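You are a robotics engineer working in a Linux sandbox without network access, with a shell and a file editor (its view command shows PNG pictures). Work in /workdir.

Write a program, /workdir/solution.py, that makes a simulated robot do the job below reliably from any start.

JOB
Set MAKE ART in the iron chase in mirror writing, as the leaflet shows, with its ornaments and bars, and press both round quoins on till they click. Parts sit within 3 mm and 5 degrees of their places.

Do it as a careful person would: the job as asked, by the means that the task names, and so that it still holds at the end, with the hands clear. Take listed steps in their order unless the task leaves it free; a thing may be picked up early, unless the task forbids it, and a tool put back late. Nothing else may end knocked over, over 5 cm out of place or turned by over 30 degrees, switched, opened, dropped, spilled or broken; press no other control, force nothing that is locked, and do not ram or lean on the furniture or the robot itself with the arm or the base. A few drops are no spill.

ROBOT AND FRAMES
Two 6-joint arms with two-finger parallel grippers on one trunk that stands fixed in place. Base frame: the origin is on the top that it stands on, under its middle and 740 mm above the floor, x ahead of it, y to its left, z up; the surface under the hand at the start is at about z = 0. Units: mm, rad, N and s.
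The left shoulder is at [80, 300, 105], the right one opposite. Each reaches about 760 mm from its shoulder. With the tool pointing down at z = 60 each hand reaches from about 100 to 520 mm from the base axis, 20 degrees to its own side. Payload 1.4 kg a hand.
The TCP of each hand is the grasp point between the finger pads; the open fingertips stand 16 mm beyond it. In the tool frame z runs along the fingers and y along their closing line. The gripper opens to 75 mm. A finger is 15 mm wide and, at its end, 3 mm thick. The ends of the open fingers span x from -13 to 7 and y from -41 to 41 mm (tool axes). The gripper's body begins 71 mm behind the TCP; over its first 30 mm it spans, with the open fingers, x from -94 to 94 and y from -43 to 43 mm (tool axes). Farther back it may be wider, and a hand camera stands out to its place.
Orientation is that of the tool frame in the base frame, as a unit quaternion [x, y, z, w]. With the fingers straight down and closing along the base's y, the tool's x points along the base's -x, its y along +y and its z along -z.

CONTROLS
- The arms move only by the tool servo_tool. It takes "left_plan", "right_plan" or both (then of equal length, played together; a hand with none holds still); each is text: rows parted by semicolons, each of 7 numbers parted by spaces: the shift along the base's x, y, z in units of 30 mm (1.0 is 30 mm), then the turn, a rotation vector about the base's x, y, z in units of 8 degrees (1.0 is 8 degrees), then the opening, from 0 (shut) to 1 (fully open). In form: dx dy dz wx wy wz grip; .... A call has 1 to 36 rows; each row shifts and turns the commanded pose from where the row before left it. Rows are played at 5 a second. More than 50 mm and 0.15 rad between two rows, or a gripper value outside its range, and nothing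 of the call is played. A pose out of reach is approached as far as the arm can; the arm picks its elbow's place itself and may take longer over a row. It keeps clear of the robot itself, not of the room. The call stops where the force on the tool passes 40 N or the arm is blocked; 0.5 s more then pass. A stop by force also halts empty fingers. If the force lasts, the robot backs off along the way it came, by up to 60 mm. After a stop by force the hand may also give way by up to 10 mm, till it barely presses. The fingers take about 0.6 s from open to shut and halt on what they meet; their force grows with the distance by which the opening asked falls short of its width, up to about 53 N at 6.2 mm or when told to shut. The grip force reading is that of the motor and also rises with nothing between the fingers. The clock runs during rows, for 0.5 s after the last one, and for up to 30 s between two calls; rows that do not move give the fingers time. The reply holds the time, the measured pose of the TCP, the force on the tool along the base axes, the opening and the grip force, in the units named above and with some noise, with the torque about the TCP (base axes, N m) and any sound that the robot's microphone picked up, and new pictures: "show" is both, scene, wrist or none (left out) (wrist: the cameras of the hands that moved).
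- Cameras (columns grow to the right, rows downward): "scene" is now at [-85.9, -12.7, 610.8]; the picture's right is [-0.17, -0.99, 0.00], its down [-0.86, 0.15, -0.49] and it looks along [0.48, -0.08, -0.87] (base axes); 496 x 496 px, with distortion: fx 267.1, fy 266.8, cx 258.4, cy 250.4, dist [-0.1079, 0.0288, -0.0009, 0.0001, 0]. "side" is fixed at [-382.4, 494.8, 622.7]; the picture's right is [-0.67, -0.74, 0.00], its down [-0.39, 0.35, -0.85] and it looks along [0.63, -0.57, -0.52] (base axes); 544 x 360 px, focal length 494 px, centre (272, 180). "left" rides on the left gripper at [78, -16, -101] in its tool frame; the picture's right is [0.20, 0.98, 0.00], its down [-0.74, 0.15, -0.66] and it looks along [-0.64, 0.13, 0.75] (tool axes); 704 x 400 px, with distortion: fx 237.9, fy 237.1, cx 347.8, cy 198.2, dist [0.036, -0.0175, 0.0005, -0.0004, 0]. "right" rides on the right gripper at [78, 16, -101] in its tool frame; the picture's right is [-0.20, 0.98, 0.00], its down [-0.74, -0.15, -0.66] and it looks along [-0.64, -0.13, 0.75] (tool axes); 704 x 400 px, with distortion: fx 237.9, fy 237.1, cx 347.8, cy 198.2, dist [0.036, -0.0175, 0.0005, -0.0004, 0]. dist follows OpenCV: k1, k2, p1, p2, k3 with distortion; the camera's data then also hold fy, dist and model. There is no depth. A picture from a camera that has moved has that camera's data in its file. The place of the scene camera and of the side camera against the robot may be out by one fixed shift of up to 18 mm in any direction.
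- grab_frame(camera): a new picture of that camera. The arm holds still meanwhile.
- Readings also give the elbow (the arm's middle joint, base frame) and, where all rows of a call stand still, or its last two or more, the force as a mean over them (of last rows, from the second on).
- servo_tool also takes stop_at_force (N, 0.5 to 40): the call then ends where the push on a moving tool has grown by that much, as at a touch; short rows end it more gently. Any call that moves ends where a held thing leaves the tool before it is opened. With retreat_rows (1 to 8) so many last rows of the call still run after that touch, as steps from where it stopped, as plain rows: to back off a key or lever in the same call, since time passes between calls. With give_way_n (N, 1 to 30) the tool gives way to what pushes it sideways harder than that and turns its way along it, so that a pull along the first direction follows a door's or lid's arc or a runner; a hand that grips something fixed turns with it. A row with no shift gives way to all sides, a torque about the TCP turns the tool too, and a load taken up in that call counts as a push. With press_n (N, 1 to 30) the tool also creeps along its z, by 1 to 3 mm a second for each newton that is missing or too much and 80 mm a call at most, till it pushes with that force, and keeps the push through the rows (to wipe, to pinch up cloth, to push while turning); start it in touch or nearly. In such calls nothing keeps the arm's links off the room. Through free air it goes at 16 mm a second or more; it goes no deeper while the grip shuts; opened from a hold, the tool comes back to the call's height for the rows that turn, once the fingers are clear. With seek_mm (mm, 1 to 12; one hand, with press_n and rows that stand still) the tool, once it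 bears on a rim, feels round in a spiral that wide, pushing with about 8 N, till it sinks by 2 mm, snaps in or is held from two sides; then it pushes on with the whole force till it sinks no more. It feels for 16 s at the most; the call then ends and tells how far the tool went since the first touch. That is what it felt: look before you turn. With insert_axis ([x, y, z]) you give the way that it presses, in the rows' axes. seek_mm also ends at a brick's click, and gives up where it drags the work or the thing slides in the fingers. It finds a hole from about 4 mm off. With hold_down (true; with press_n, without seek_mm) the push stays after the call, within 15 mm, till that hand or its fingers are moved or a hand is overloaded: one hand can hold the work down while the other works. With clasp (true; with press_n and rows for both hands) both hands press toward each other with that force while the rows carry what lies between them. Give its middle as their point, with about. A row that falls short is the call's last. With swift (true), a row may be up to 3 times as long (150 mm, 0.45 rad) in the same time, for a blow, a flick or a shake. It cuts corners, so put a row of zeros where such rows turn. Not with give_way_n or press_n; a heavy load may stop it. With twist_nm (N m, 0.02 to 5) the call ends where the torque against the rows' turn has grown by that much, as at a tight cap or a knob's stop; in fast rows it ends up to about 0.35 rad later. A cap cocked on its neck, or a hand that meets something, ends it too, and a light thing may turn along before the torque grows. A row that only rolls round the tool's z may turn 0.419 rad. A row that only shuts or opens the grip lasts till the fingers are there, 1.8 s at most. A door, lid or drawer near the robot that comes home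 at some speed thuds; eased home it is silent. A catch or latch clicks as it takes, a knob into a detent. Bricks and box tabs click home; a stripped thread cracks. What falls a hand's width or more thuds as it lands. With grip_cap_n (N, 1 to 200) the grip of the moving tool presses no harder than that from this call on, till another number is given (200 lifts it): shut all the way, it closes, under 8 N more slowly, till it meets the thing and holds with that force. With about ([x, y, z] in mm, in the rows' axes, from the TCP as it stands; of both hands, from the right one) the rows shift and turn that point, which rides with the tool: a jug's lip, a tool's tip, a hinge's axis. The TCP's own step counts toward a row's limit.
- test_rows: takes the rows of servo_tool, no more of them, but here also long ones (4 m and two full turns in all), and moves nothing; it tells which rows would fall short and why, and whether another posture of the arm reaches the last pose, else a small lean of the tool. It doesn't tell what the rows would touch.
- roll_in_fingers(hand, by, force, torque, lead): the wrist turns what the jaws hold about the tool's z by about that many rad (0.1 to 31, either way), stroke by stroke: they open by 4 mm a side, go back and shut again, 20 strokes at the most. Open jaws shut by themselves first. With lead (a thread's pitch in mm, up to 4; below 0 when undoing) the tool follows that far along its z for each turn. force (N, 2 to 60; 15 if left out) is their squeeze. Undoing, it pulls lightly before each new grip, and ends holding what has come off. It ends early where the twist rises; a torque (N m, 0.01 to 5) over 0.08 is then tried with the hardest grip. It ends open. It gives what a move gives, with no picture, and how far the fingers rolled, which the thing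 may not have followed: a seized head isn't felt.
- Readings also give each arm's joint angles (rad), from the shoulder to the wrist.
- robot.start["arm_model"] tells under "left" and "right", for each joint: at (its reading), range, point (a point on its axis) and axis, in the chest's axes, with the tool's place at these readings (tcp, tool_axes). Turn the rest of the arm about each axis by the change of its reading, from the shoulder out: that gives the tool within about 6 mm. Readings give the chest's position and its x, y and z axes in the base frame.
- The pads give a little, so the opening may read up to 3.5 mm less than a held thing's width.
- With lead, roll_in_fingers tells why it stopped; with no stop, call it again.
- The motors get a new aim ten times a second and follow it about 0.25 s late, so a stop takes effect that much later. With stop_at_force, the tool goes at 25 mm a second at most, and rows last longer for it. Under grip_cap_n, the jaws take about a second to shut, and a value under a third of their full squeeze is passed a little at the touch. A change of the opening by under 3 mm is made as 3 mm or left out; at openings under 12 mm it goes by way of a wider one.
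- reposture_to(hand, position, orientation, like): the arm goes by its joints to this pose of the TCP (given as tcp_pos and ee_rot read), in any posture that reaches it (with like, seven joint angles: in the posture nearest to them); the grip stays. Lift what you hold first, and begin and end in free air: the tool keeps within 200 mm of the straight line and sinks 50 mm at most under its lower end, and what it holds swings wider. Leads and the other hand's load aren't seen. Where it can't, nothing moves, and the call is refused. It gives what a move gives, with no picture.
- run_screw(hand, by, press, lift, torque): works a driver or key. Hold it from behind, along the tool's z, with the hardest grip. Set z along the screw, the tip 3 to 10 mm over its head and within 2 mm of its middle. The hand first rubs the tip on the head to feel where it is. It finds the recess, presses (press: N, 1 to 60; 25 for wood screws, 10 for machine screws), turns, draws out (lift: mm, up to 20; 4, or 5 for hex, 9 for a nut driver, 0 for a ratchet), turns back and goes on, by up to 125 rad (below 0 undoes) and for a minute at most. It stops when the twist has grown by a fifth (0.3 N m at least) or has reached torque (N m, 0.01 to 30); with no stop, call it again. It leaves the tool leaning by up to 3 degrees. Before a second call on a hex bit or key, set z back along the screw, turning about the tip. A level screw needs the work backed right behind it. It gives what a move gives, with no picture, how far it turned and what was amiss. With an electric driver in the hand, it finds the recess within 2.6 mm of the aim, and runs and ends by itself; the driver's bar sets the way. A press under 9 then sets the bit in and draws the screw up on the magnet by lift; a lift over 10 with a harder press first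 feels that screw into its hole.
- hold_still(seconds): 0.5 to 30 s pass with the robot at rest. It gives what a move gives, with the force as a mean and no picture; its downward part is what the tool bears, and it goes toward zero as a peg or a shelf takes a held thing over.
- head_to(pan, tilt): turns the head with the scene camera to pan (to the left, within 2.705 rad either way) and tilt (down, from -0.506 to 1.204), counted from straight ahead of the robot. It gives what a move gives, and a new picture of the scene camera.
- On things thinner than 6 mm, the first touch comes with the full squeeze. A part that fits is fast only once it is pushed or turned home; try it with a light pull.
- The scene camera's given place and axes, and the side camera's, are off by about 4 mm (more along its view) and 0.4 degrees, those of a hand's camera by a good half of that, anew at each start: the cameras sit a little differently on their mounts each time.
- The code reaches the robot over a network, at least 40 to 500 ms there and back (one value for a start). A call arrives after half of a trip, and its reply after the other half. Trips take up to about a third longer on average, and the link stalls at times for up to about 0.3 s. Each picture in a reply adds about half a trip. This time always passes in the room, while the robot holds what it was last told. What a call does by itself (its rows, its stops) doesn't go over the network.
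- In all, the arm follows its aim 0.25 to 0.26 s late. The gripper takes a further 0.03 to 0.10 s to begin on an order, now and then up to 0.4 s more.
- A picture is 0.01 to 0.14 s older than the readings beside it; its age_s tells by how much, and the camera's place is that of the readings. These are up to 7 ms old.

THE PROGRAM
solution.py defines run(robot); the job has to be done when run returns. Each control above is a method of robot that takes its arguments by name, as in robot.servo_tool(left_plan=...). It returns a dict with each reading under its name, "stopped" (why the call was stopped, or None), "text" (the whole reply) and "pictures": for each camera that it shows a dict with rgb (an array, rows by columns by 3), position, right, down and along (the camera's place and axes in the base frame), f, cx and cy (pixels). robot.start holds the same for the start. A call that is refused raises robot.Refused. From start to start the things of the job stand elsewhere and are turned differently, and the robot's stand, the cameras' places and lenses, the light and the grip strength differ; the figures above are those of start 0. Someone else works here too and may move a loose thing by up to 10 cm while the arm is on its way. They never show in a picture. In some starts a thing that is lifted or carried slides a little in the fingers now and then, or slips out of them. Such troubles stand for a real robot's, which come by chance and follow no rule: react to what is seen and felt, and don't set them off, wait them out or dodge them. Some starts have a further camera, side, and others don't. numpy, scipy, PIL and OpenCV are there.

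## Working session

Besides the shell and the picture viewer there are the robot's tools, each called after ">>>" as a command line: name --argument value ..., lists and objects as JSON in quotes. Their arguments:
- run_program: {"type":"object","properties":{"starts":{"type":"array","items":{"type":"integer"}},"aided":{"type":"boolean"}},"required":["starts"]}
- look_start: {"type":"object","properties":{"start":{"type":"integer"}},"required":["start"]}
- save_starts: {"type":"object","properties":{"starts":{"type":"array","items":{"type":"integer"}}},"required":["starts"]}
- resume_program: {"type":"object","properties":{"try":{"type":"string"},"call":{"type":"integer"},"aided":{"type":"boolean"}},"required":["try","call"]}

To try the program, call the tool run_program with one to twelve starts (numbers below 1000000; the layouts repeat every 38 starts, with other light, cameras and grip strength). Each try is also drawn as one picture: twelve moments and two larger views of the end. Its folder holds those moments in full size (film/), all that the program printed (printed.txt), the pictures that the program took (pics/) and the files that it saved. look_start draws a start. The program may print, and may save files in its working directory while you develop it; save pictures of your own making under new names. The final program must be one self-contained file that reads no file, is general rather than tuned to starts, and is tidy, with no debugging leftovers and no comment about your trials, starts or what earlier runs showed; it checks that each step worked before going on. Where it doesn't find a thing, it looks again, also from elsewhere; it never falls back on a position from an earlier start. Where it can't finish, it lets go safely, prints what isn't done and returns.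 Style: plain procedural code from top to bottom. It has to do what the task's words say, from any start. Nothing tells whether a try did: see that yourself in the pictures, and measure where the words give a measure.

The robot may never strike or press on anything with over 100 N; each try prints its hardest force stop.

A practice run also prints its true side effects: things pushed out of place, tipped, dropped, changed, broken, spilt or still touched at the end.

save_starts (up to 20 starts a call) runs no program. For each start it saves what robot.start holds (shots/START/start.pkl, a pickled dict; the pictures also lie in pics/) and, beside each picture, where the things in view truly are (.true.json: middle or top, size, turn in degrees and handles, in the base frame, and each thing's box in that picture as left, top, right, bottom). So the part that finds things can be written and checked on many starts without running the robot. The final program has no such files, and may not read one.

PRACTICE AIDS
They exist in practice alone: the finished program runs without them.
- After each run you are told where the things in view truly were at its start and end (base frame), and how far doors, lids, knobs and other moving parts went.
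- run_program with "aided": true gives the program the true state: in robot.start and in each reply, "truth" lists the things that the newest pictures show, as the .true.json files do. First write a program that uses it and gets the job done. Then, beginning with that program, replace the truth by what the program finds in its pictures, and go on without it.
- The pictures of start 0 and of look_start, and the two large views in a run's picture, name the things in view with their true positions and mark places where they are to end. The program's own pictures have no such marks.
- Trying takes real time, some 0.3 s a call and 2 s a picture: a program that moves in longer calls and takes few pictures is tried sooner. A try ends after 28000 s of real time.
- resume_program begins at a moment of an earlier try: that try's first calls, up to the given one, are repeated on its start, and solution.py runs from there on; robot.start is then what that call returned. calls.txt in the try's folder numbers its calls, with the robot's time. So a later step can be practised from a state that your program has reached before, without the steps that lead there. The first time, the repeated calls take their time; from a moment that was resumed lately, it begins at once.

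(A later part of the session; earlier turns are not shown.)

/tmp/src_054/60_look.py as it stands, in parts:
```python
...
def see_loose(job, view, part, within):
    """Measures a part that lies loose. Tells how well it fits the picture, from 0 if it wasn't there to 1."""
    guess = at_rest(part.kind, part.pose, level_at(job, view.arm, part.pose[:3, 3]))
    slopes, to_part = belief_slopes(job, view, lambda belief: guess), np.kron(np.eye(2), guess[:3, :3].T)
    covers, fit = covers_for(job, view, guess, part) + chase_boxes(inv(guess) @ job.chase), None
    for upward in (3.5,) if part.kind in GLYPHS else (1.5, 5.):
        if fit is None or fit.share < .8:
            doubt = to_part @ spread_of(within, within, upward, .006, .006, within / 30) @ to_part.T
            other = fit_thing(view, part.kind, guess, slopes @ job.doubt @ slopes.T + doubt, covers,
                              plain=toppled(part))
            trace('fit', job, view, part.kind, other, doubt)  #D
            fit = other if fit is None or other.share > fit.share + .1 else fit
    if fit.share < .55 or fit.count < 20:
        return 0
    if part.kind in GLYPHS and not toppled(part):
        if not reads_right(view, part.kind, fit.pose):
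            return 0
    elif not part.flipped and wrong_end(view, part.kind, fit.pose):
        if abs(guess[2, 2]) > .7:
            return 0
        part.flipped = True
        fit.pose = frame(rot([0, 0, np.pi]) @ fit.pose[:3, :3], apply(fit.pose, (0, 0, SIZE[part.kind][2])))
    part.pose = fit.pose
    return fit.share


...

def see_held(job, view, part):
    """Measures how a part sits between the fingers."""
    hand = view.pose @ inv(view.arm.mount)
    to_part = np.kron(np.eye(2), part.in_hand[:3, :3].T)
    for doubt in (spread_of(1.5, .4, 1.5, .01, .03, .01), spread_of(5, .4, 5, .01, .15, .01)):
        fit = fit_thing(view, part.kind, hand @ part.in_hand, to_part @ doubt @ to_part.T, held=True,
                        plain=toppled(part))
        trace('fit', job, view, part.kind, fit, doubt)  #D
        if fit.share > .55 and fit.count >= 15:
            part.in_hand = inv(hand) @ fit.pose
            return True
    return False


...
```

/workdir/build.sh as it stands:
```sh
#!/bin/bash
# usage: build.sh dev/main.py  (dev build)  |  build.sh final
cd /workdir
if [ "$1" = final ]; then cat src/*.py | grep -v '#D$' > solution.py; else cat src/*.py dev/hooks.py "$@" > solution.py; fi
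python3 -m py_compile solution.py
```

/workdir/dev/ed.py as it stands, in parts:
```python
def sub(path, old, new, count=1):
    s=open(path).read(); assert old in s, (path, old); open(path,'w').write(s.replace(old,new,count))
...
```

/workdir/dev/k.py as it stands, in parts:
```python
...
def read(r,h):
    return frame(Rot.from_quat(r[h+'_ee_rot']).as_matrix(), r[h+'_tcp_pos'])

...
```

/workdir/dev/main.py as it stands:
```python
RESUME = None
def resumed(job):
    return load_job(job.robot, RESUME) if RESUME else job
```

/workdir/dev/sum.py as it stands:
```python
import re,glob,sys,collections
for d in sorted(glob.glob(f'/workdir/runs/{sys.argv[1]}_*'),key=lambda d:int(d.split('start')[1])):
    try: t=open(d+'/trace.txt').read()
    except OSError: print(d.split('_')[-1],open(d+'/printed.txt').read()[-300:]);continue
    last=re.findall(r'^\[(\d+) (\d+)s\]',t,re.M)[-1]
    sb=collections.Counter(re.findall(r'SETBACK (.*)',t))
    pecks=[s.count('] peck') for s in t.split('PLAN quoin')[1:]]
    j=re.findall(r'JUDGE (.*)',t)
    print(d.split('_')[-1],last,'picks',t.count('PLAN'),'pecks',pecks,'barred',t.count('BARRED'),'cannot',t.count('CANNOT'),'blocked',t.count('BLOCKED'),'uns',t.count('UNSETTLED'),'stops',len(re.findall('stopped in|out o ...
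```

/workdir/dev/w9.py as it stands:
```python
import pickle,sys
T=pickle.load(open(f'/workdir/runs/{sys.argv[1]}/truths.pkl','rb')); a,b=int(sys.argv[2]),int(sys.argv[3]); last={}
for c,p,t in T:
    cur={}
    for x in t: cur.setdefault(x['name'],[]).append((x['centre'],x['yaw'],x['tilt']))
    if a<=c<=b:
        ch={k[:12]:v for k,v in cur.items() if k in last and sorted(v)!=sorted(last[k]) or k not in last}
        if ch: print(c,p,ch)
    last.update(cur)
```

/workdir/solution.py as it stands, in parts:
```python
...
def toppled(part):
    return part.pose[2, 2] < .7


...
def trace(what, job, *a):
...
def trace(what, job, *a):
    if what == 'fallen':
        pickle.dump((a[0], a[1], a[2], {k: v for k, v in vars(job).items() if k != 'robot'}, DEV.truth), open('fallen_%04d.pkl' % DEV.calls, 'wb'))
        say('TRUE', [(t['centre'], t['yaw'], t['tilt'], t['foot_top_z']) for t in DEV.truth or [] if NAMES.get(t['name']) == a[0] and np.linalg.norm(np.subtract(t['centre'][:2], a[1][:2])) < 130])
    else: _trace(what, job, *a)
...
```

```bash
cd /workdir; grep -n -E "check.*inf" runs/056_start3033/trace.txt; grep -n -E "STATE|PLAN|SETBACK|gaps|DROP|ROUGH|TRUE" runs/056_start3033/trace.txt | sed -n '/DROP tree/,$p' | head -5 | cut -c1-170;  c=$(grep -E "check.*inf" runs/056_start3033/trace.txt | head -1 | sed -E 's/\[([0-9]+) .*/\1/'); python3 dev/w9.py 056_start3033 $((c-50)) $c | cut -c1-330 | head -20; grep -E "STATE|SETBACK|gaps" runs/056_start3033/trace.txt | awk -F'[[ ]' -v c=$c '$2>=c && $2<c+90' | cut -c1-120
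```

```text
2571:[998 1792s] check long bar 4 [inf inf inf]
2573:[998 1792s] check R 4 [inf inf inf]
1554:[668 1205s] DROP tree 9 [89.68 55.86  0.  ]
1556:[669 1207s] SETBACK the tree was let go
1573:[676 1224s] TRUE [([351.0, 18.0, 10.0], -101.0, 90, [0.0, 20.0])]
1589:[679 1231s] STATE 9 tree
1592:[679 1231s] PLAN tree right 1.08 42 62 8.44 [350.5  20. ]
951 194 {'round quoin': [([360.0, -216.0, 15.0], 163.0, 0), ([509.0, -292.0, 10.0], 164.0, 1)]}
952 194 {'round quoin': [([360.0, -216.0, 15.0], 163.0, 0), ([508.0, -292.0, 48.0], 164.0, 1)]}
954 195 {'round quoin': [([360.0, -216.0, 15.0], 163.0, 0), ([509.0, -292.0, 54.0], 164.0, 1)]}
955 195 {'round quoin': [([360.0, -216.0, 15.0], 163.0, 0), ([389.0, -125.0, 46.0], 159.0, 0)]}
956 195 {'letter a blo': [([329.0, -107.0, 17.0], 88.0, 0), ([385.0, -88.0, 17.0], 88.0, 0)], 'round quoin': [([360.0, -216.0, 15.0], 163.0, 0), ([389.0, -128.0, 38.0], 162.0, 0)]}
968 198 {'letter a blo': [([329.0, -107.0, 17.0], 88.0, 0), ([388.0, -89.0, 17.0], 88.0, 0)], 'letter r blo': [([396.0, -123.0, 17.0], 84.0, 0)], 'letter t blo': [([388.0, -154.0, 17.0], 84.0, 0)], 'tree ornamen': [([383.0, -181.0, 17.0], 86.0, 0)], 'long spacing': [([357.0, -119.0, 12.0], -92.0, 0), ([424.0, -123.0, 12.0], 84.0
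969 198 {'round quoin': [([360.0, -216.0, 15.0], 163.0, 0), ([386.0, -127.0, 70.0], 156.0, 2)]}
972 198 {'round quoin': [([360.0, -216.0, 15.0], 163.0, 0), ([243.0, -130.0, 51.0], 166.0, 2)]}
975 199 {'round quoin': [([360.0, -216.0, 15.0], 163.0, 0), ([243.0, -135.0, 25.0], 166.0, 4)]}
977 199 {'round quoin': [([360.0, -216.0, 15.0], 163.0, 0), ([243.0, -136.0, 13.0], 166.0, 2)]}
980 199 {'round quoin': [([360.0, -216.0, 15.0], 163.0, 0), ([242.0, -135.0, 10.0], 167.0, 0)]}
[998 1792s] STATE 6 A
[1000 1796s] gaps side bar [ 1.75 -0.08] -1.61
[1012 1816s] gaps side bar [0.12 1.31] -0.2
[1012 1816s] STATE 6 A
[1017 1824s] gaps long bar [-0.13 11.71] -3.86
[1029 1848s] gaps long bar [ 1.   -0.38] 0.02
[1029 1848s] STATE 6 A
[1031 1851s] gaps T [ 1.45 -1.06] 0.01
[1031 1851s] STATE 6 A
[1033 1855s] gaps R [ 1.06 -0.98] 0.13
[1033 1855s] STATE 6 A
[1035 1858s] gaps A [-0.01 -0.63] -0.14
[1035 1858s] STATE 13 quoin
```

```bash
cd /workdir; ./build.sh dev/main.py dev/x10.py; cp -r src /tmp/src_057
```

```text
(no output)
```

>>> run_program --starts '[3050,3053,3054,3055,3056,3057,3058,3059]' --aided true

```text
start 3050: the program ran to its end; ended at 2040 s after 1200 calls; force stops 0; side effects: none; picture: runs/057_start3050/film.png
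truly, at the start (base frame, mm): iron chase middle [403.0, -132.0, 8.0], turned -81.0 degrees; letter m block middle [274.0, 257.0, 12.0], turned 58.0 degrees; letter a block middle [423.0, 60.0, 12.0], turned 121.0 degrees; letter k block middle [258.0, 179.0, 12.0], turned 154.0 degrees; letter e block middle [304.0, 69.0, 12.0], turned 23.0 degrees; diamond ornament block middle [147.0, -63.0, 12.0], turned 67.0 degrees; letter a block middle [261.0, -47.0, 12.0], turned -126.0 degrees; letter r block middle [230.0, -260.0, 12.0], turned 83.0 degrees; letter t block middle [345.0, 139.0, 12.0], turned 108.0 degrees; tree ornament block middle [480.0, 164.0, 12.0], turned -43.0 degrees; long spacing bar middle [305.0, -486.0, 7.0], turned -65.0 degrees; long spacing bar middle [427.0, -328.0, 7.0], turned -33.0 degrees; side bar middle [128.0, -159.0, 7.0], turned 88.0 degrees; round quoin middle [205.0, -103.0, 10.0], turned -94.0 degrees; round quoin middle [407.0, -437.0, 10.0], turned -96.0 degrees; leaflet middle [625.0, -177.0, 133.0], turned -91.0 degrees
truly, at the end (base frame, mm): iron chase middle [403.0, -132.0, 8.0], turned -81.0 degrees; letter m block middle [462.0, -192.0, 17.0], turned -81.0 degrees; letter a block middle [404.0, -185.0, 17.0], turned -81.0 degrees; letter k block middle [451.0, -123.0, 17.0], turned -81.0 degrees; letter e block middle [446.0, -92.0, 17.0], turned -81.0 degrees; diamond ornament block middle [409.0, -211.0, 17.0], turned 99.0 degrees; letter a block middle [456.0, -156.0, 17.0], turned -81.0 degrees; letter r block middle [399.0, -152.0, 17.0], turned -81.0 degrees; letter t block middle [394.0, -122.0, 17.0], turned -81.0 degrees; tree ornament block middle [390.0, -97.0, 17.0], turned -81.0 degrees; long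 spacing bar middle [427.0, -149.0, 12.0], turned -81.0 degrees; long spacing bar middle [372.0, -157.0, 12.0], turned 99.0 degrees; side bar middle [409.0, -76.0, 12.0], turned -172.0 degrees; round quoin middle [350.0, -161.0, 15.0], turned 142.0 degrees; round quoin middle [405.0, -55.0, 15.0], turned -75.0 degrees
Trying again: the diamond was let go
Trying again: the diamond was laid aside and has to be read anew
Trying again: the T was let go
Trying again: the T was laid aside and has to be read anew
Trying again: the side bar was let go
Trying again: the side bar was laid aside and has to be read anew
Trying again: the quoin was let go
Trying again: the quoin was laid aside and has to be read anew
Trying again: the quoin lies the other way round
Trying again: the quoin was righted and has to be read anew
The form is set and both quoins have clicked.

start 3053: the program ran to its end; ended at 2982 s after 1681 calls; force stops 0; side effects: none; picture: runs/057_start3053/film.png
truly, at the start (base frame, mm): iron chase middle [184.0, -72.0, 8.0], turned -164.0 degrees; letter m block middle [368.0, 339.0, 12.0], turned -153.0 degrees; letter a block middle [219.0, 295.0, 12.0], turned 109.0 degrees; letter k block middle [509.0, 307.0, 12.0], turned -115.0 degrees; letter e block middle [277.0, 228.0, 12.0], turned 66.0 degrees; diamond ornament block middle [308.0, 126.0, 12.0], turned -141.0 degrees; letter a block middle [220.0, 381.0, 12.0], turned -94.0 degrees; letter r block middle [448.0, 101.0, 12.0], turned -15.0 degrees; letter t block middle [177.0, 123.0, 12.0], turned -12.0 degrees; tree ornament block middle [286.0, 320.0, 12.0], turned 25.0 degrees; long spacing bar middle [403.0, -178.0, 7.0], turned -10.0 degrees; long spacing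 bar middle [460.0, 10.0, 7.0], turned 155.0 degrees; side bar middle [412.0, -342.0, 7.0], turned 167.0 degrees; round quoin middle [285.0, -261.0, 10.0], turned 111.0 degrees; round quoin middle [461.0, -63.0, 10.0], turned 32.0 degrees; ink tin middle [699.0, 320.0, 28.0], turned 0.0 degrees
truly, at the end (base frame, mm): iron chase middle [184.0, -72.0, 8.0], turned -164.0 degrees; letter m block middle [132.0, -138.0, 17.0], turned -164.0 degrees; letter a block middle [167.0, -128.0, 17.0], turned -164.0 degrees; letter k block middle [200.0, -118.0, 17.0], turned -164.0 degrees; letter e block middle [229.0, -110.0, 17.0], turned -164.0 degrees; diamond ornament block middle [106.0, -87.0, 17.0], turned -164.0 degrees; letter a block middle [132.0, -79.0, 17.0], turned -164.0 degrees; letter r block middle [164.0, -70.0, 17.0], turned -164.0 degrees; letter t block middle [194.0, -62.0, 17.0], turned -164.0 degrees; tree ornament block middle [218.0, -55.0, 17.0], turned -164.0 degrees; long spacing bar middle [170.0, -98.0, 12.0], turned 16.0 degrees; long spacing bar middle [155.0, -43.0, 12.0], turned 16.0 degrees; side bar middle [241.0, -71.0, 12.0], turned -74.0 degrees; round quoin middle [261.0, -64.0, 15.0], turned -148.0 degrees; round quoin middle [149.0, -23.0, 15.0], turned -126.0 degrees
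Trying again: lost sight of the M
Trying again: the diamond was let go
Trying again: the diamond was laid aside and has to be read anew
Trying again: something lies beside the R
Trying again: the tree was let go
Trying again: the tree was laid aside and has to be read anew
Trying again: the tree was righted and has to be read anew
Trying again: the long bar was let go
Trying again: the long bar was laid aside and has to be read anew
Trying again: the quoin was let go
Trying again: the quoin was laid aside and has to be read anew
Trying again: the quoin lies the other way round
Trying again: the quoin was righted and has to be read anew
Trying again: the quoin was righted and has to be read anew
The form is set and both quoins have clicked.

start 3054: the program ran to its end; ended at 2170 s after 1388 calls; force stops 0; side effects: none; picture: runs/057_start3054/film.png
truly, at the start (base frame, mm): iron chase middle [313.0, -203.0, 8.0], turned 10.0 degrees; letter m block middle [469.0, -174.0, 12.0], turned 12.0 degrees; letter a block middle [338.0, -35.0, 12.0], turned 55.0 degrees; letter k block middle [403.0, -22.0, 12.0], turned 93.0 degrees; letter e block middle [142.0, -145.0, 12.0], turned -169.0 degrees; diamond ornament block middle [159.0, -276.0, 12.0], turned -98.0 degrees; letter a block middle [163.0, 203.0, 12.0], turned 110.0 degrees; letter r block middle [509.0, 65.0, 12.0], turned 29.0 degrees; letter t block middle [483.0, 174.0, 12.0], turned 147.0 degrees; tree ornament block middle [112.0, -40.0, 12.0], turned 5.0 degrees; long spacing bar middle [238.0, -395.0, 7.0], turned -118.0 degrees; long spacing bar middle [328.0, -439.0, 7.0], turned -92.0 degrees; side bar middle [410.0, -430.0, 7.0], turned 177.0 degrees; round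 quoin middle [436.0, -598.0, 10.0], turned 94.0 degrees; round quoin middle [489.0, -339.0, 10.0], turned -134.0 degrees; leaflet middle [654.0, -170.0, 133.0], turned -93.0 degrees
truly, at the end (base frame, mm): iron chase middle [313.0, -203.0, 8.0], turned 10.0 degrees; letter m block middle [372.0, -142.0, 17.0], turned 10.0 degrees; letter a block middle [336.0, -149.0, 17.0], turned 10.0 degrees; letter k block middle [303.0, -155.0, 17.0], turned 10.0 degrees; letter e block middle [273.0, -160.0, 17.0], turned 10.0 degrees; diamond ornament block middle [392.0, -196.0, 17.0], turned -170.0 degrees; letter a block middle [366.0, -200.0, 17.0], turned 10.0 degrees; letter r block middle [333.0, -206.0, 17.0], turned 10.0 degrees; letter t block middle [303.0, -212.0, 17.0], turned 10.0 degrees; tree ornament block middle [278.0, -216.0, 17.0], turned 10.0 degrees; long spacing bar middle [330.0, -178.0, 12.0], turned -170.0 degrees; long spacing bar middle [340.0, -234.0, 12.0], turned 10.0 degrees; side bar middle [257.0, -198.0, 12.0], turned -80.0 degrees; round quoin middle [343.0, -255.0, 15.0], turned 39.0 degrees; round quoin middle [236.0, -202.0, 15.0], turned 145.0 degrees
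Trying again: the E was let go
Trying again: the E was laid aside and has to be read anew
Trying again: the T was let go
Trying again: the T was laid aside and has to be read anew
Trying again: the long bar was let go
Trying again: the quoin was let go
Trying again: the quoin was laid aside and has to be read anew
Trying again: the fingers met something beside the quoin
Trying again: lost sight of the quoin
Trying again: the quoin was righted and has to be read anew
The form is set and both quoins have clicked.

start 3055: the program ran to its end; ended at 1804 s after 1035 calls; force stops 0; side effects: none; picture: runs/057_start3055/film.png
truly, at the start (base frame, mm): iron chase middle [423.0, -299.0, 8.0], turned -86.0 degrees; letter m block middle [272.0, -284.0, 12.0], turned -144.0 degrees; letter a block middle [288.0, 10.0, 12.0], turned 151.0 degrees; letter k block middle [114.0, -115.0, 12.0], turned -171.0 degrees; letter e block middle [431.0, -121.0, 12.0], turned -7.0 degrees; diamond ornament block middle [41.0, -157.0, 12.0], turned -38.0 degrees; letter a block middle [202.0, 20.0, 12.0], turned -76.0 degrees; letter r block middle [245.0, -155.0, 12.0], turned -165.0 degrees; letter t block middle [473.0, -53.0, 12.0], turned 147.0 degrees; tree ornament block middle [557.0, -91.0, 12.0], turned -126.0 degrees; long spacing bar middle [224.0, -576.0, 7.0], turned -107.0 degrees; long spacing bar middle [438.0, -578.0, 7.0], turned 107.0 degrees; side bar middle [315.0, -463.0, 7.0], turned -175.0 degrees; round quoin middle [358.0, -572.0, 10.0], turned 141.0 degrees; round quoin middle [183.0, -446.0, 10.0], turned 134.0 degrees; ink tin middle [699.0, 220.0, 28.0], turned 0.0 degrees
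truly, at the end (base frame, mm): iron chase middle [423.0, -299.0, 8.0], turned -86.0 degrees; letter m block middle [477.0, -364.0, 17.0], turned -86.0 degrees; letter a block middle [420.0, -352.0, 17.0], turned -86.0 degrees; letter k block middle [472.0, -293.0, 17.0], turned -86.0 degrees; letter e block middle [469.0, -263.0, 17.0], turned -86.0 degrees; diamond ornament block middle [422.0, -378.0, 17.0], turned 94.0 degrees; letter a block middle [474.0, -327.0, 17.0], turned -86.0 degrees; letter r block middle [417.0, -319.0, 17.0], turned -86.0 degrees; letter t block middle [415.0, -288.0, 17.0], turned -86.0 degrees; tree ornament block middle [413.0, -263.0, 17.0], turned -86.0 degrees; long spacing bar middle [445.0, -318.0, 12.0], turned 94.0 degrees; long spacing bar middle [389.0, -322.0, 12.0], turned -86.0 degrees; side bar middle [433.0, -243.0, 12.0], turned -177.0 degrees; round quoin middle [368.0, -324.0, 15.0], turned -56.0 degrees; round quoin middle [431.0, -223.0, 15.0], turned -173.0 degrees; leaflet middle [654.0, -345.0, 133.0], turned -88.0 degrees
Trying again: the A was let go
Trying again: the A was laid aside and has to be read anew
Trying again: the R was let go
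Trying again: the R was laid aside and has to be read anew
Trying again: the side bar was let go
Trying again: the side bar was laid aside and has to be read anew
Trying again: the quoin was let go
Trying again: the quoin was laid aside and has to be read anew
Trying again: lost sight of the quoin
Trying again: the quoin was righted and has to be read anew
The form is set and both quoins have clicked.

start 3056: the program ran to its end; ended at 1737 s after 965 calls; force stops 0; side effects: none; picture: runs/057_start3056/film.png
truly, at the start (base frame, mm): iron chase middle [356.0, -5.0, 8.0], turned 5.0 degrees; letter m block middle [160.0, -47.0, 12.0], turned 50.0 degrees; letter a block middle [347.0, 273.0, 12.0], turned 98.0 degrees; letter k block middle [221.0, 124.0, 12.0], turned -171.0 degrees; letter e block middle [502.0, 155.0, 12.0], turned 87.0 degrees; diamond ornament block middle [441.0, 314.0, 12.0], turned 175.0 degrees; letter a block middle [471.0, 252.0, 12.0], turned -161.0 degrees; letter r block middle [151.0, -124.0, 12.0], turned 79.0 degrees; letter t block middle [406.0, 179.0, 12.0], turned 172.0 degrees; tree ornament block middle [184.0, 61.0, 12.0], turned 175.0 degrees; long spacing bar middle [237.0, -295.0, 7.0], turned -83.0 degrees; long spacing bar middle [461.0, -234.0, 7.0], turned -162.0 degrees; side bar middle [496.0, -398.0, 7.0], turned 121.0 degrees; round quoin middle [322.0, -172.0, 10.0], turned -77.0 degrees; round quoin middle [484.0, -145.0, 10.0], turned 7.0 degrees; ink tin middle [699.0, 320.0, 28.0], turned 0.0 degrees
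truly, at the end (base frame, mm): iron chase middle [356.0, -5.0, 8.0], turned 5.0 degrees; letter m block middle [420.0, 50.0, 17.0], turned 5.0 degrees; letter a block middle [383.0, 46.0, 17.0], turned 5.0 degrees; letter k block middle [350.0, 43.0, 17.0], turned 5.0 degrees; letter e block middle [319.0, 40.0, 17.0], turned 5.0 degrees; diamond ornament block middle [435.0, -5.0, 17.0], turned 5.0 degrees; letter a block middle [408.0, -8.0, 17.0], turned 5.0 degrees; letter r block middle [376.0, -11.0, 17.0], turned 5.0 degrees; letter t block middle [345.0, -13.0, 17.0], turned 5.0 degrees; tree ornament block middle [320.0, -16.0, 17.0], turned 5.0 degrees; long spacing bar middle [374.0, 17.0, 12.0], turned -175.0 degrees; long spacing bar middle [379.0, -39.0, 12.0], turned -175.0 degrees; side bar middle [300.0, 4.0, 12.0], turned -86.0 degrees; round quoin middle [279.0, 2.0, 15.0], turned -64.0 degrees; round quoin middle [381.0, -60.0, 15.0], turned 77.0 degrees
Trying again: the E was let go
Trying again: the E was laid aside and has to be read anew
Trying again: the long bar was let go
Trying again: the tree was let go
Trying again: the tree was laid aside and has to be read anew
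Trying again: lost sight of the tree
Trying again: the quoin was let go
Trying again: the quoin was laid aside and has to be read anew
The form is set and both quoins have clicked.

start 3057: the program ran to its end; ended at 1925 s after 1018 calls; force stops 0; side effects: none; picture: runs/057_start3057/film.png
truly, at the start (base frame, mm): iron chase middle [365.0, -277.0, 8.0], turned 100.0 degrees; letter m block middle [123.0, -112.0, 12.0], turned -177.0 degrees; letter a block middle [474.0, -78.0, 12.0], turned -113.0 degrees; letter k block middle [335.0, -534.0, 12.0], turned 163.0 degrees; letter e block middle [305.0, -71.0, 12.0], turned 157.0 degrees; diamond ornament block middle [202.0, -308.0, 12.0], turned 16.0 degrees; letter a block middle [172.0, -43.0, 12.0], turned 0.0 degrees; letter r block middle [145.0, -417.0, 12.0], turned -169.0 degrees; letter t block middle [299.0, 57.0, 12.0], turned -133.0 degrees; tree ornament block middle [216.0, 47.0, 12.0], turned -86.0 degrees; long spacing bar middle [226.0, -473.0, 7.0], turned -57.0 degrees; long spacing bar middle [385.0, -711.0, 7.0], turned 5.0 degrees; side bar middle [432.0, -594.0, 7.0], turned -151.0 degrees; round quoin middle [345.0, -475.0, 10.0], turned 59.0 degrees; round quoin middle [505.0, -472.0, 10.0], turned -97.0 degrees; ink tin middle [699.0, 220.0, 28.0], turned 0.0 degrees
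truly, at the end (base frame, mm): iron chase middle [365.0, -277.0, 8.0], turned 100.0 degrees; letter m block middle [304.0, -218.0, 17.0], turned 100.0 degrees; letter a block middle [362.0, -224.0, 17.0], turned 100.0 degrees; letter k block middle [317.0, -287.0, 17.0], turned 100.0 degrees; letter e block middle [322.0, -318.0, 17.0], turned 100.0 degrees; diamond ornament block middle [358.0, -198.0, 17.0], turned 100.0 degrees; letter a block middle [311.0, -254.0, 17.0], turned 100.0 degrees; letter r block middle [368.0, -257.0, 17.0], turned 100.0 degrees; letter t block middle [374.0, -287.0, 17.0], turned 100.0 degrees; tree ornament block middle [378.0, -312.0, 17.0], turned 100.0 degrees; long spacing bar middle [340.0, -260.0, 12.0], turned 100.0 degrees; long spacing bar middle [396.0, -250.0, 12.0], turned 100.0 degrees; side bar middle [360.0, -333.0, 12.0], turned -170.0 degrees; round quoin middle [417.0, -247.0, 15.0], turned 30.0 degrees; round quoin middle [364.0, -354.0, 15.0], turned -163.0 degrees; leaflet middle [651.0, -355.0, 133.0], turned -90.0 degrees
Trying again: the E was let go
Trying again: the E was laid aside and has to be read anew
Trying again: the T was let go
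Trying again: the T was laid aside and has to be read anew
Trying again: the side bar was let go
Trying again: the side bar was laid aside and has to be read anew
Trying again: the quoin was let go
Trying again: the quoin was laid aside and has to be read anew
Trying again: the quoin was righted and has to be read anew
The form is set and both quoins have clicked.

start 3058: the program ran to its end; ended at 2207 s after 1099 calls; force stops 0; side effects: none; picture: runs/057_start3058/film.png
truly, at the start (base frame, mm): iron chase middle [349.0, -40.0, 8.0], turned -90.0 degrees; letter m block middle [249.0, 193.0, 12.0], turned -111.0 degrees; letter a block middle [301.0, 291.0, 12.0], turned -100.0 degrees; letter k block middle [99.0, 7.0, 12.0], turned -178.0 degrees; letter e block middle [200.0, -29.0, 12.0], turned -53.0 degrees; diamond ornament block middle [447.0, 315.0, 12.0], turned 152.0 degrees; letter a block middle [234.0, 336.0, 12.0], turned 106.0 degrees; letter r block middle [371.0, 245.0, 12.0], turned 44.0 degrees; letter t block middle [498.0, 200.0, 12.0], turned -178.0 degrees; tree ornament block middle [393.0, 128.0, 12.0], turned -25.0 degrees; long spacing bar middle [221.0, -194.0, 7.0], turned -82.0 degrees; long spacing bar middle [313.0, -255.0, 7.0], turned 67.0 degrees; side bar middle [422.0, -310.0, 7.0], turned -42.0 degrees; round quoin middle [481.0, 25.0, 10.0], turned -76.0 degrees; round quoin middle [442.0, -392.0, 10.0], turned -94.0 degrees; ink tin middle [699.0, 320.0, 28.0], turned 0.0 degrees
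truly, at the end (base frame, mm): iron chase middle [349.0, -40.0, 8.0], turned -90.0 degrees; letter m block middle [398.0, -109.0, 17.0], turned -90.0 degrees; letter a block middle [398.0, -72.0, 17.0], turned -90.0 degrees; letter k block middle [398.0, -38.0, 17.0], turned -90.0 degrees; letter e block middle [397.0, -7.0, 17.0], turned -89.0 degrees; diamond ornament block middle [342.0, -119.0, 17.0], turned 90.0 degrees; letter a block middle [342.0, -92.0, 17.0], turned -90.0 degrees; letter r block middle [341.0, -59.0, 17.0], turned -90.0 degrees; letter t block middle [340.0, -28.0, 17.0], turned -89.0 degrees; tree ornament block middle [340.0, -3.0, 17.0], turned -90.0 degrees; long spacing bar middle [313.0, -61.0, 12.0], turned 91.0 degrees; long spacing bar middle [369.0, -61.0, 12.0], turned 91.0 degrees; side bar middle [363.0, 15.0, 12.0], turned 0.0 degrees; round quoin middle [292.0, -60.0, 15.0], turned -28.0 degrees; round quoin middle [363.0, 35.0, 15.0], turned -55.0 degrees
Trying again: lost sight of the E
Trying again: the E was let go
Trying again: the E was laid aside and has to be read anew
Trying again: the T was let go
Trying again: the T was laid aside and has to be read anew
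Trying again: the side bar was let go
Trying again: the side bar was laid aside and has to be read anew
Trying again: the quoin was let go
Trying again: the quoin was laid aside and has to be read anew
Trying again: lost sight of the quoin
Trying again: the quoin slipped out of the fingers
Trying again: the quoin was righted and has to be read anew
The form is set and both quoins have clicked.

start 3059: the program ran to its end; ended at 2057 s after 1158 calls; force stops 0; side effects: none; picture: runs/057_start3059/film.png
truly, at the start (base frame, mm): iron chase middle [352.0, -188.0, 8.0], turned -54.0 degrees; letter m block middle [193.0, -27.0, 12.0], turned 3.0 degrees; letter a block middle [76.0, -108.0, 12.0], turned 81.0 degrees; letter k block middle [275.0, 77.0, 12.0], turned -82.0 degrees; letter e block middle [492.0, -15.0, 12.0], turned 27.0 degrees; diamond ornament block middle [117.0, -58.0, 12.0], turned -140.0 degrees; letter a block middle [146.0, 156.0, 12.0], turned 99.0 degrees; letter r block middle [309.0, -2.0, 12.0], turned -50.0 degrees; letter t block middle [411.0, 15.0, 12.0], turned 32.0 degrees; tree ornament block middle [445.0, 179.0, 12.0], turned 149.0 degrees; long spacing bar middle [450.0, -446.0, 7.0], turned -6.0 degrees; long spacing bar middle [615.0, -409.0, 7.0], turned 152.0 degrees; side bar middle [532.0, -170.0, 7.0], turned 142.0 degrees; round quoin middle [640.0, -262.0, 10.0], turned 63.0 degrees; round quoin middle [563.0, -304.0, 10.0], turned -70.0 degrees; ink tin middle [409.0, 367.0, 28.0], turned 45.0 degrees
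truly, at the end (base frame, mm): iron chase middle [352.0, -188.0, 8.0], turned -54.0 degrees; letter m block middle [432.0, -215.0, 17.0], turned -54.0 degrees; letter a block middle [411.0, -185.0, 17.0], turned -54.0 degrees; letter k block middle [391.0, -158.0, 17.0], turned -54.0 degrees; letter e block middle [373.0, -133.0, 17.0], turned -54.0 degrees; diamond ornament block middle [393.0, -256.0, 17.0], turned 126.0 degrees; letter a block middle [377.0, -234.0, 17.0], turned -54.0 degrees; letter r block middle [358.0, -208.0, 17.0], turned -54.0 degrees; letter t block middle [340.0, -182.0, 17.0], turned -54.0 degrees; tree ornament block middle [325.0, -162.0, 17.0], turned -54.0 degrees; long spacing bar middle [381.0, -192.0, 12.0], turned -54.0 degrees; long spacing bar middle [336.0, -225.0, 12.0], turned 126.0 degrees; side bar middle [332.0, -135.0, 12.0], turned -146.0 degrees; round quoin middle [318.0, -238.0, 15.0], turned 108.0 degrees; round quoin middle [320.0, -118.0, 15.0], turned 132.0 degrees; ink tin middle [268.0, 508.0, 28.0], turned 45.0 degrees
Trying again: the E was let go
Trying again: the E was laid aside and has to be read anew
Trying again: the long bar was let go
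Trying again: the long bar was laid aside and has to be read anew
Trying again: the R was let go
Trying again: the R was righted and has to be read anew
Trying again: the quoin was let go
Trying again: the quoin was laid aside and has to be read anew
The form is set and both quoins have clicked.
```

```bash
cd /workdir; python3 dev/sum.py 057 | sed -E 's/\{.*\}//' | cut -c1-260; cat dev/meas.py
```

```text
start3050 ('1200', '2040') picks 24 pecks [1, 0, 0, 0, 1] barred 0 cannot 2 blocked 0 uns 0 stops 0 thud 0  worst 1.22 []
start3053 ('1681', '2982') picks 27 pecks [1, 0, 0, 0, 0, 0, 0, 0, 1] barred 0 cannot 1 blocked 0 uns 1 stops 0 thud 0  worst 0.98 []
start3054 ('1388', '2170') picks 23 pecks [1, 0, 0, 0, 0, 0, 1] barred 1 cannot 0 blocked 0 uns 5 stops 0 thud 0  worst 1.54 ['long bar [ 0.71 -0.02] yaw 0 tilt 180 z [5.0, 19.0]']
start3055 ('1035', '1804') picks 21 pecks [1, 0, 0, 0, 0, 1] barred 0 cannot 2 blocked 0 uns 2 stops 0 thud 0  worst 1.27 ['side bar [-0.67 -0.92] yaw -1 tilt 90 z [5.0, 19.0]']
start3056 ('965', '1737') picks 19 pecks [0, 1, 1] barred 0 cannot 0 blocked 0 uns 0 stops 0 thud 0  worst 1.08 ['long bar [-0.55 -0.68] yaw 0 tilt 180 z [5.0, 19.0]']
start3057 ('1018', '1925') picks 21 pecks [0, 1, 0, 0, 0, 1] barred 0 cannot 0 blocked 1 uns 1 stops 0 thud 0  worst 1.54 []
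start3058 ('1099', '2206') picks 23 pecks [0, 1, 0, 0, 0, 0, 1] barred 0 cannot 0 blocked 0 uns 2 stops 1 thud 0  worst 1.87 ['side bar [-0.5 -0.8] yaw 0 tilt 90 z [5.0, 19.0]']
start3059 ('1158', '2057') picks 23 pecks [0, 1, 1] barred 0 cannot 6 blocked 0 uns 1 stops 0 thud 0  worst 1.24 []
import numpy as np, itertools, sys
P={'m':[(68.5,48.8,0)],'a':[(31.5,48.8,0),(51.5,-7.2,0)],'k':[(-2,48.8,0)],'e':[(-32.5,48.8,0)],'d':[(78.5,-7.2,0)],'r':[(18.5,-7.2,0)],'t':[(-12.5,-7.2,0)],'tree':[(-37.5,-7.2,0)],'l':[(20.5,20.8,0),(20.5,-35.2,0)],'s':[(-54.5,14.8,90)],'q':[(-75.5,14.2,0),(20.5,-56.8,0)]}
ORDER='m a k e d a r t tree l l s q q'.split()
for row in open(sys.argv[1]):
    if not row.strip(): continue
    name,rest=row.split(':'); v=np.array(rest.replace(';',' ').split(),float).reshape(15,3)
    c=v[0]; a=np.radians(c[2]); R=np.array([[np.cos(a),np.sin(a)],[-np.sin(a),np.cos(a)]])
    wd=wa=0; used=set()
    for k,p in zip(ORDER,v[1:]):
        l=R@(p[:2]-c[:2]); d,i=min((np.hypot(*(l-t[:2])),i) for i,t in enumerate(np.array(P[k])))
        assert (k,i) not in used; used.add((k,i))
        per=180 if k in 'd l s'.split() else 360
        an=0 if k=='q' else abs((p[2]-c[2]-P[k][i][2]+per/2)%per-per/2)
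        wd=max(wd,d); wa=max(wa,an)
    print(name,'worst %.1f mm %.0f deg'%(wd,wa))
```

```bash
cd /workdir; ./build.sh final; wc -l solution.py; awk 'length>120' solution.py; grep -n -i -E "trace|DEV|Spy|resumed|pickle|open\(|#D|truth|start [0-9]|trial|earlier run" solution.py; python3 -m pyflakes solution.py 2>&1 | head; python3 - <<'E'
import ast,re
s=open('/workdir/solution.py').read(); t=ast.parse(s)
names=[n.name for n in t.body if isinstance(n,(ast.FunctionDef,ast.ClassDef))]
for n in t.body:
    if isinstance(n,ast.Assign):
        for x in ast.walk(n.targets[0]):
            if isinstance(x,ast.Name): names.append(x.id)
print([n for n in names if len(re.findall(r'\b%s\b'%n,s))<2])
# unused locals / args
for f in t.body:
    if isinstance(f,ast.FunctionDef):
        st={x.id for x in ast.walk(f) if isinstance(x,ast.Name) and isinstance(x.ctx,ast.Store)}|{a.arg for a in f.args.args}
        ld={x.id for x in ast.walk(f) if isinstance(x,ast.Name) and isinstance(x.ctx,ast.Load)}
        u=st-ld-{'_'}
        if u: print(f.name,u)
E
cp solution.py /tmp/solution_058.py; cp -r src /tmp/src_058
```

```text
2353 solution.py
python3.13: No module named pyflakes
['run']
see_held {'job'}
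```

```bash
cd /workdir; sed -i 's/see_held(job, /see_held(/g' src/*.py; python3 - <<'E'
import sys; sys.path.insert(0,'dev')
from ed import *
sub('src/60_look.py','''                        plain=toppled(part))
        trace('fit', job, view''','''                        plain=toppled(part))
        trace('fit', None, view''')
E
grep -n "see_held" src/*.py; ./build.sh final; cp solution.py /tmp/solution_058.py; rm -rf /tmp/src_058; cp -r src /tmp/src_058; tail -130 solution.py
```

```text
src/60_look.py:207:def see_held(view, part):
src/85_work.py:62:    see_held(look(job, arm), part)
src/85_work.py:70:    see_held(view, part)
src/85_work.py:102:    see_held(view, arm.load)
    part, plan = choose(job, number)
    pick(job, part, plan)
    if plan.spot is not None:
        lay_down(job, plan.arm, plan.spot)
    else:
        (set_quoin if kind == 'quoin' else set_in)(job, plan.arm, plan.seat)
        part.place = number


def check_form(job, limit):
    """Looks at the form from several sides. A part that is off its place by more than the limit counts as not done,
    and so do the bars that close it in."""
    arm, seated = job.arms[job.hand], [part for part in job.parts if part.done and part.kind != 'quoin']
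    offsets = {part.place: [] for part in seated}
    set_opening(job, arm, 75)
    for x, y, turn in ((-20, 20, -.8), (20, 20, .8), (-40, 0, .8), (40, 0, -.8)):
        view = look_at(job, arm, apply(job.chase, (x, y, 0)), height=95, turn=turn, ahead=.5)
        chase_may_have_moved(job, 3.)
        if view is not None and see_chase(job, view):
            for part in seated:
                there = see_seated(job, view, part, 1.5)
                if there is not None:
                    offsets[part.place].append(np.hstack(offset_of(part)) if there else np.full(3, np.inf))
                part.seat = seat_of(part.place)
    for part in seated:
        if len(offsets[part.place]) > 1:
            x, y, skew = np.percentile(np.abs(offsets[part.place]), 50, axis=0, method='lower')
            part.done = np.hypot(x, y) < limit and skew < .08
    if not all(part.done for part in seated):
        for kind in LENGTHWISE:
            push_anew(job, kind)


def recover(job):
    """Frees the hand and looks where the trouble was, and at the form if that may have been disturbed."""
    job.unsure |= in_chase(job, tool_pose(job, job.arms[job.hand])[:3, 3])
    rise(job, job.arms[job.hand])
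    if job.chase_lost:
        find_chase_again(job)
    if job.fallen is not None:
        kind, job.fallen = job.fallen, None
        fish_out(job, kind, job.lost_at)
    arm = job.arms[job.hand]
    if arm.load is not None:
        part = arm.load
        put_aside(job, arm)
        lose(job, part, part.pose, 'the %s was laid aside and has to be read anew')
    set_opening(job, arm, 75)
    if job.lost_at is not None:
        view, job.lost_at = look_at(job, arm, job.lost_at), None
        if view is not None:
            note_parts(job, view)
    if job.unsure and any(part.done for part in job.parts):
        check_form(job, 2.3)
    job.unsure = False


def open_places(job):
    filled = [part.place for part in job.parts if part.done]
    return [number for number in range(len(PLACES)) if number not in filled]


def next_step(job):
    """Works on the first open place in the leaflet's order. Of several parts that lie short of their places the
    last comes first, as it pushes the others along."""
    number, placed = open_places(job)[0], {part.place: part for part in job.parts}
    short = list(takewhile(bool, map(placed.get, open_places(job))))
    if not short:
        fetch(job, number)
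    elif short[-1].kind == 'quoin':
        press_quoin(job, short[-1])
    else:
        tighten(job, short[-1])


def set_form(job):
    """Fills the places, and checks the form before and after locking it. After a setback it looks anew and goes on."""
    setbacks, shaken, limits = 0, False, [1.9, 2.3, 2.7]
    for _ in range(10 * len(PLACES)):
        try:
            before = open_places(job)
            (recover if shaken else next_step)(job)
            shaken = False
            if limits and before != open_places(job) == QUOIN_PLACES:
                check_form(job, limits.pop(0))
            elif not open_places(job):
                check_form(job, 2.7)
                setbacks += 8
        except (Setback, job.robot.Refused) as trouble:
            print('Trying again:', trouble)
            setbacks, shaken = setbacks + 1, True
        if not open_places(job):
            return
        if setbacks > 24:
            break
    raise GiveUp('too many setbacks')


def stand_back(job):
    """Lays down what is still held, and takes the hands away."""
    for arm in sorted(job.arms.values(), key=lambda arm: arm.hand != job.hand):
        for step in (put_aside, park) if arm.load is not None else (park,):
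            try:
                step(job, arm)
            except (Setback, GiveUp, job.robot.Refused) as trouble:
                print('While clearing the hands:', trouble)
                if arm.load is not None:
                    glide(job, arm, raised(tool_pose(job, arm), -lowest(tool_pose(job, arm), balls_of(arm))))
                    let_go(job, arm, arm.load.width + 10)


def new_job(robot):
    return Record(robot=robot, arms={hand: new_arm(hand, robot.start) for hand in HANDS}, hand='left',
                  belief=np.zeros(21), doubt=np.diag(FIRST_DOUBT ** 2), chase=np.eye(4), parts=[], furniture=[],
                  tins=[], bare=np.zeros(GROUND.shape[:2], bool), lost_at=None, lost_kinds=set(), chase_lost=False,
                  fallen=None, unsure=False, vain_searches=0, clicked=False)


def run(robot):
    job = new_job(robot)
    try:
        get_bearings(job)
        set_form(job)
    except (GiveUp, robot.Refused) as trouble:
        print('Stopped:', trouble)
    stand_back(job)
    for number in open_places(job):
        print('Not done: the %s of place %d' % (PLACES[number][0], number + 1))
    if not open_places(job):
        print('The form is set and both quoins have clicked.')
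```

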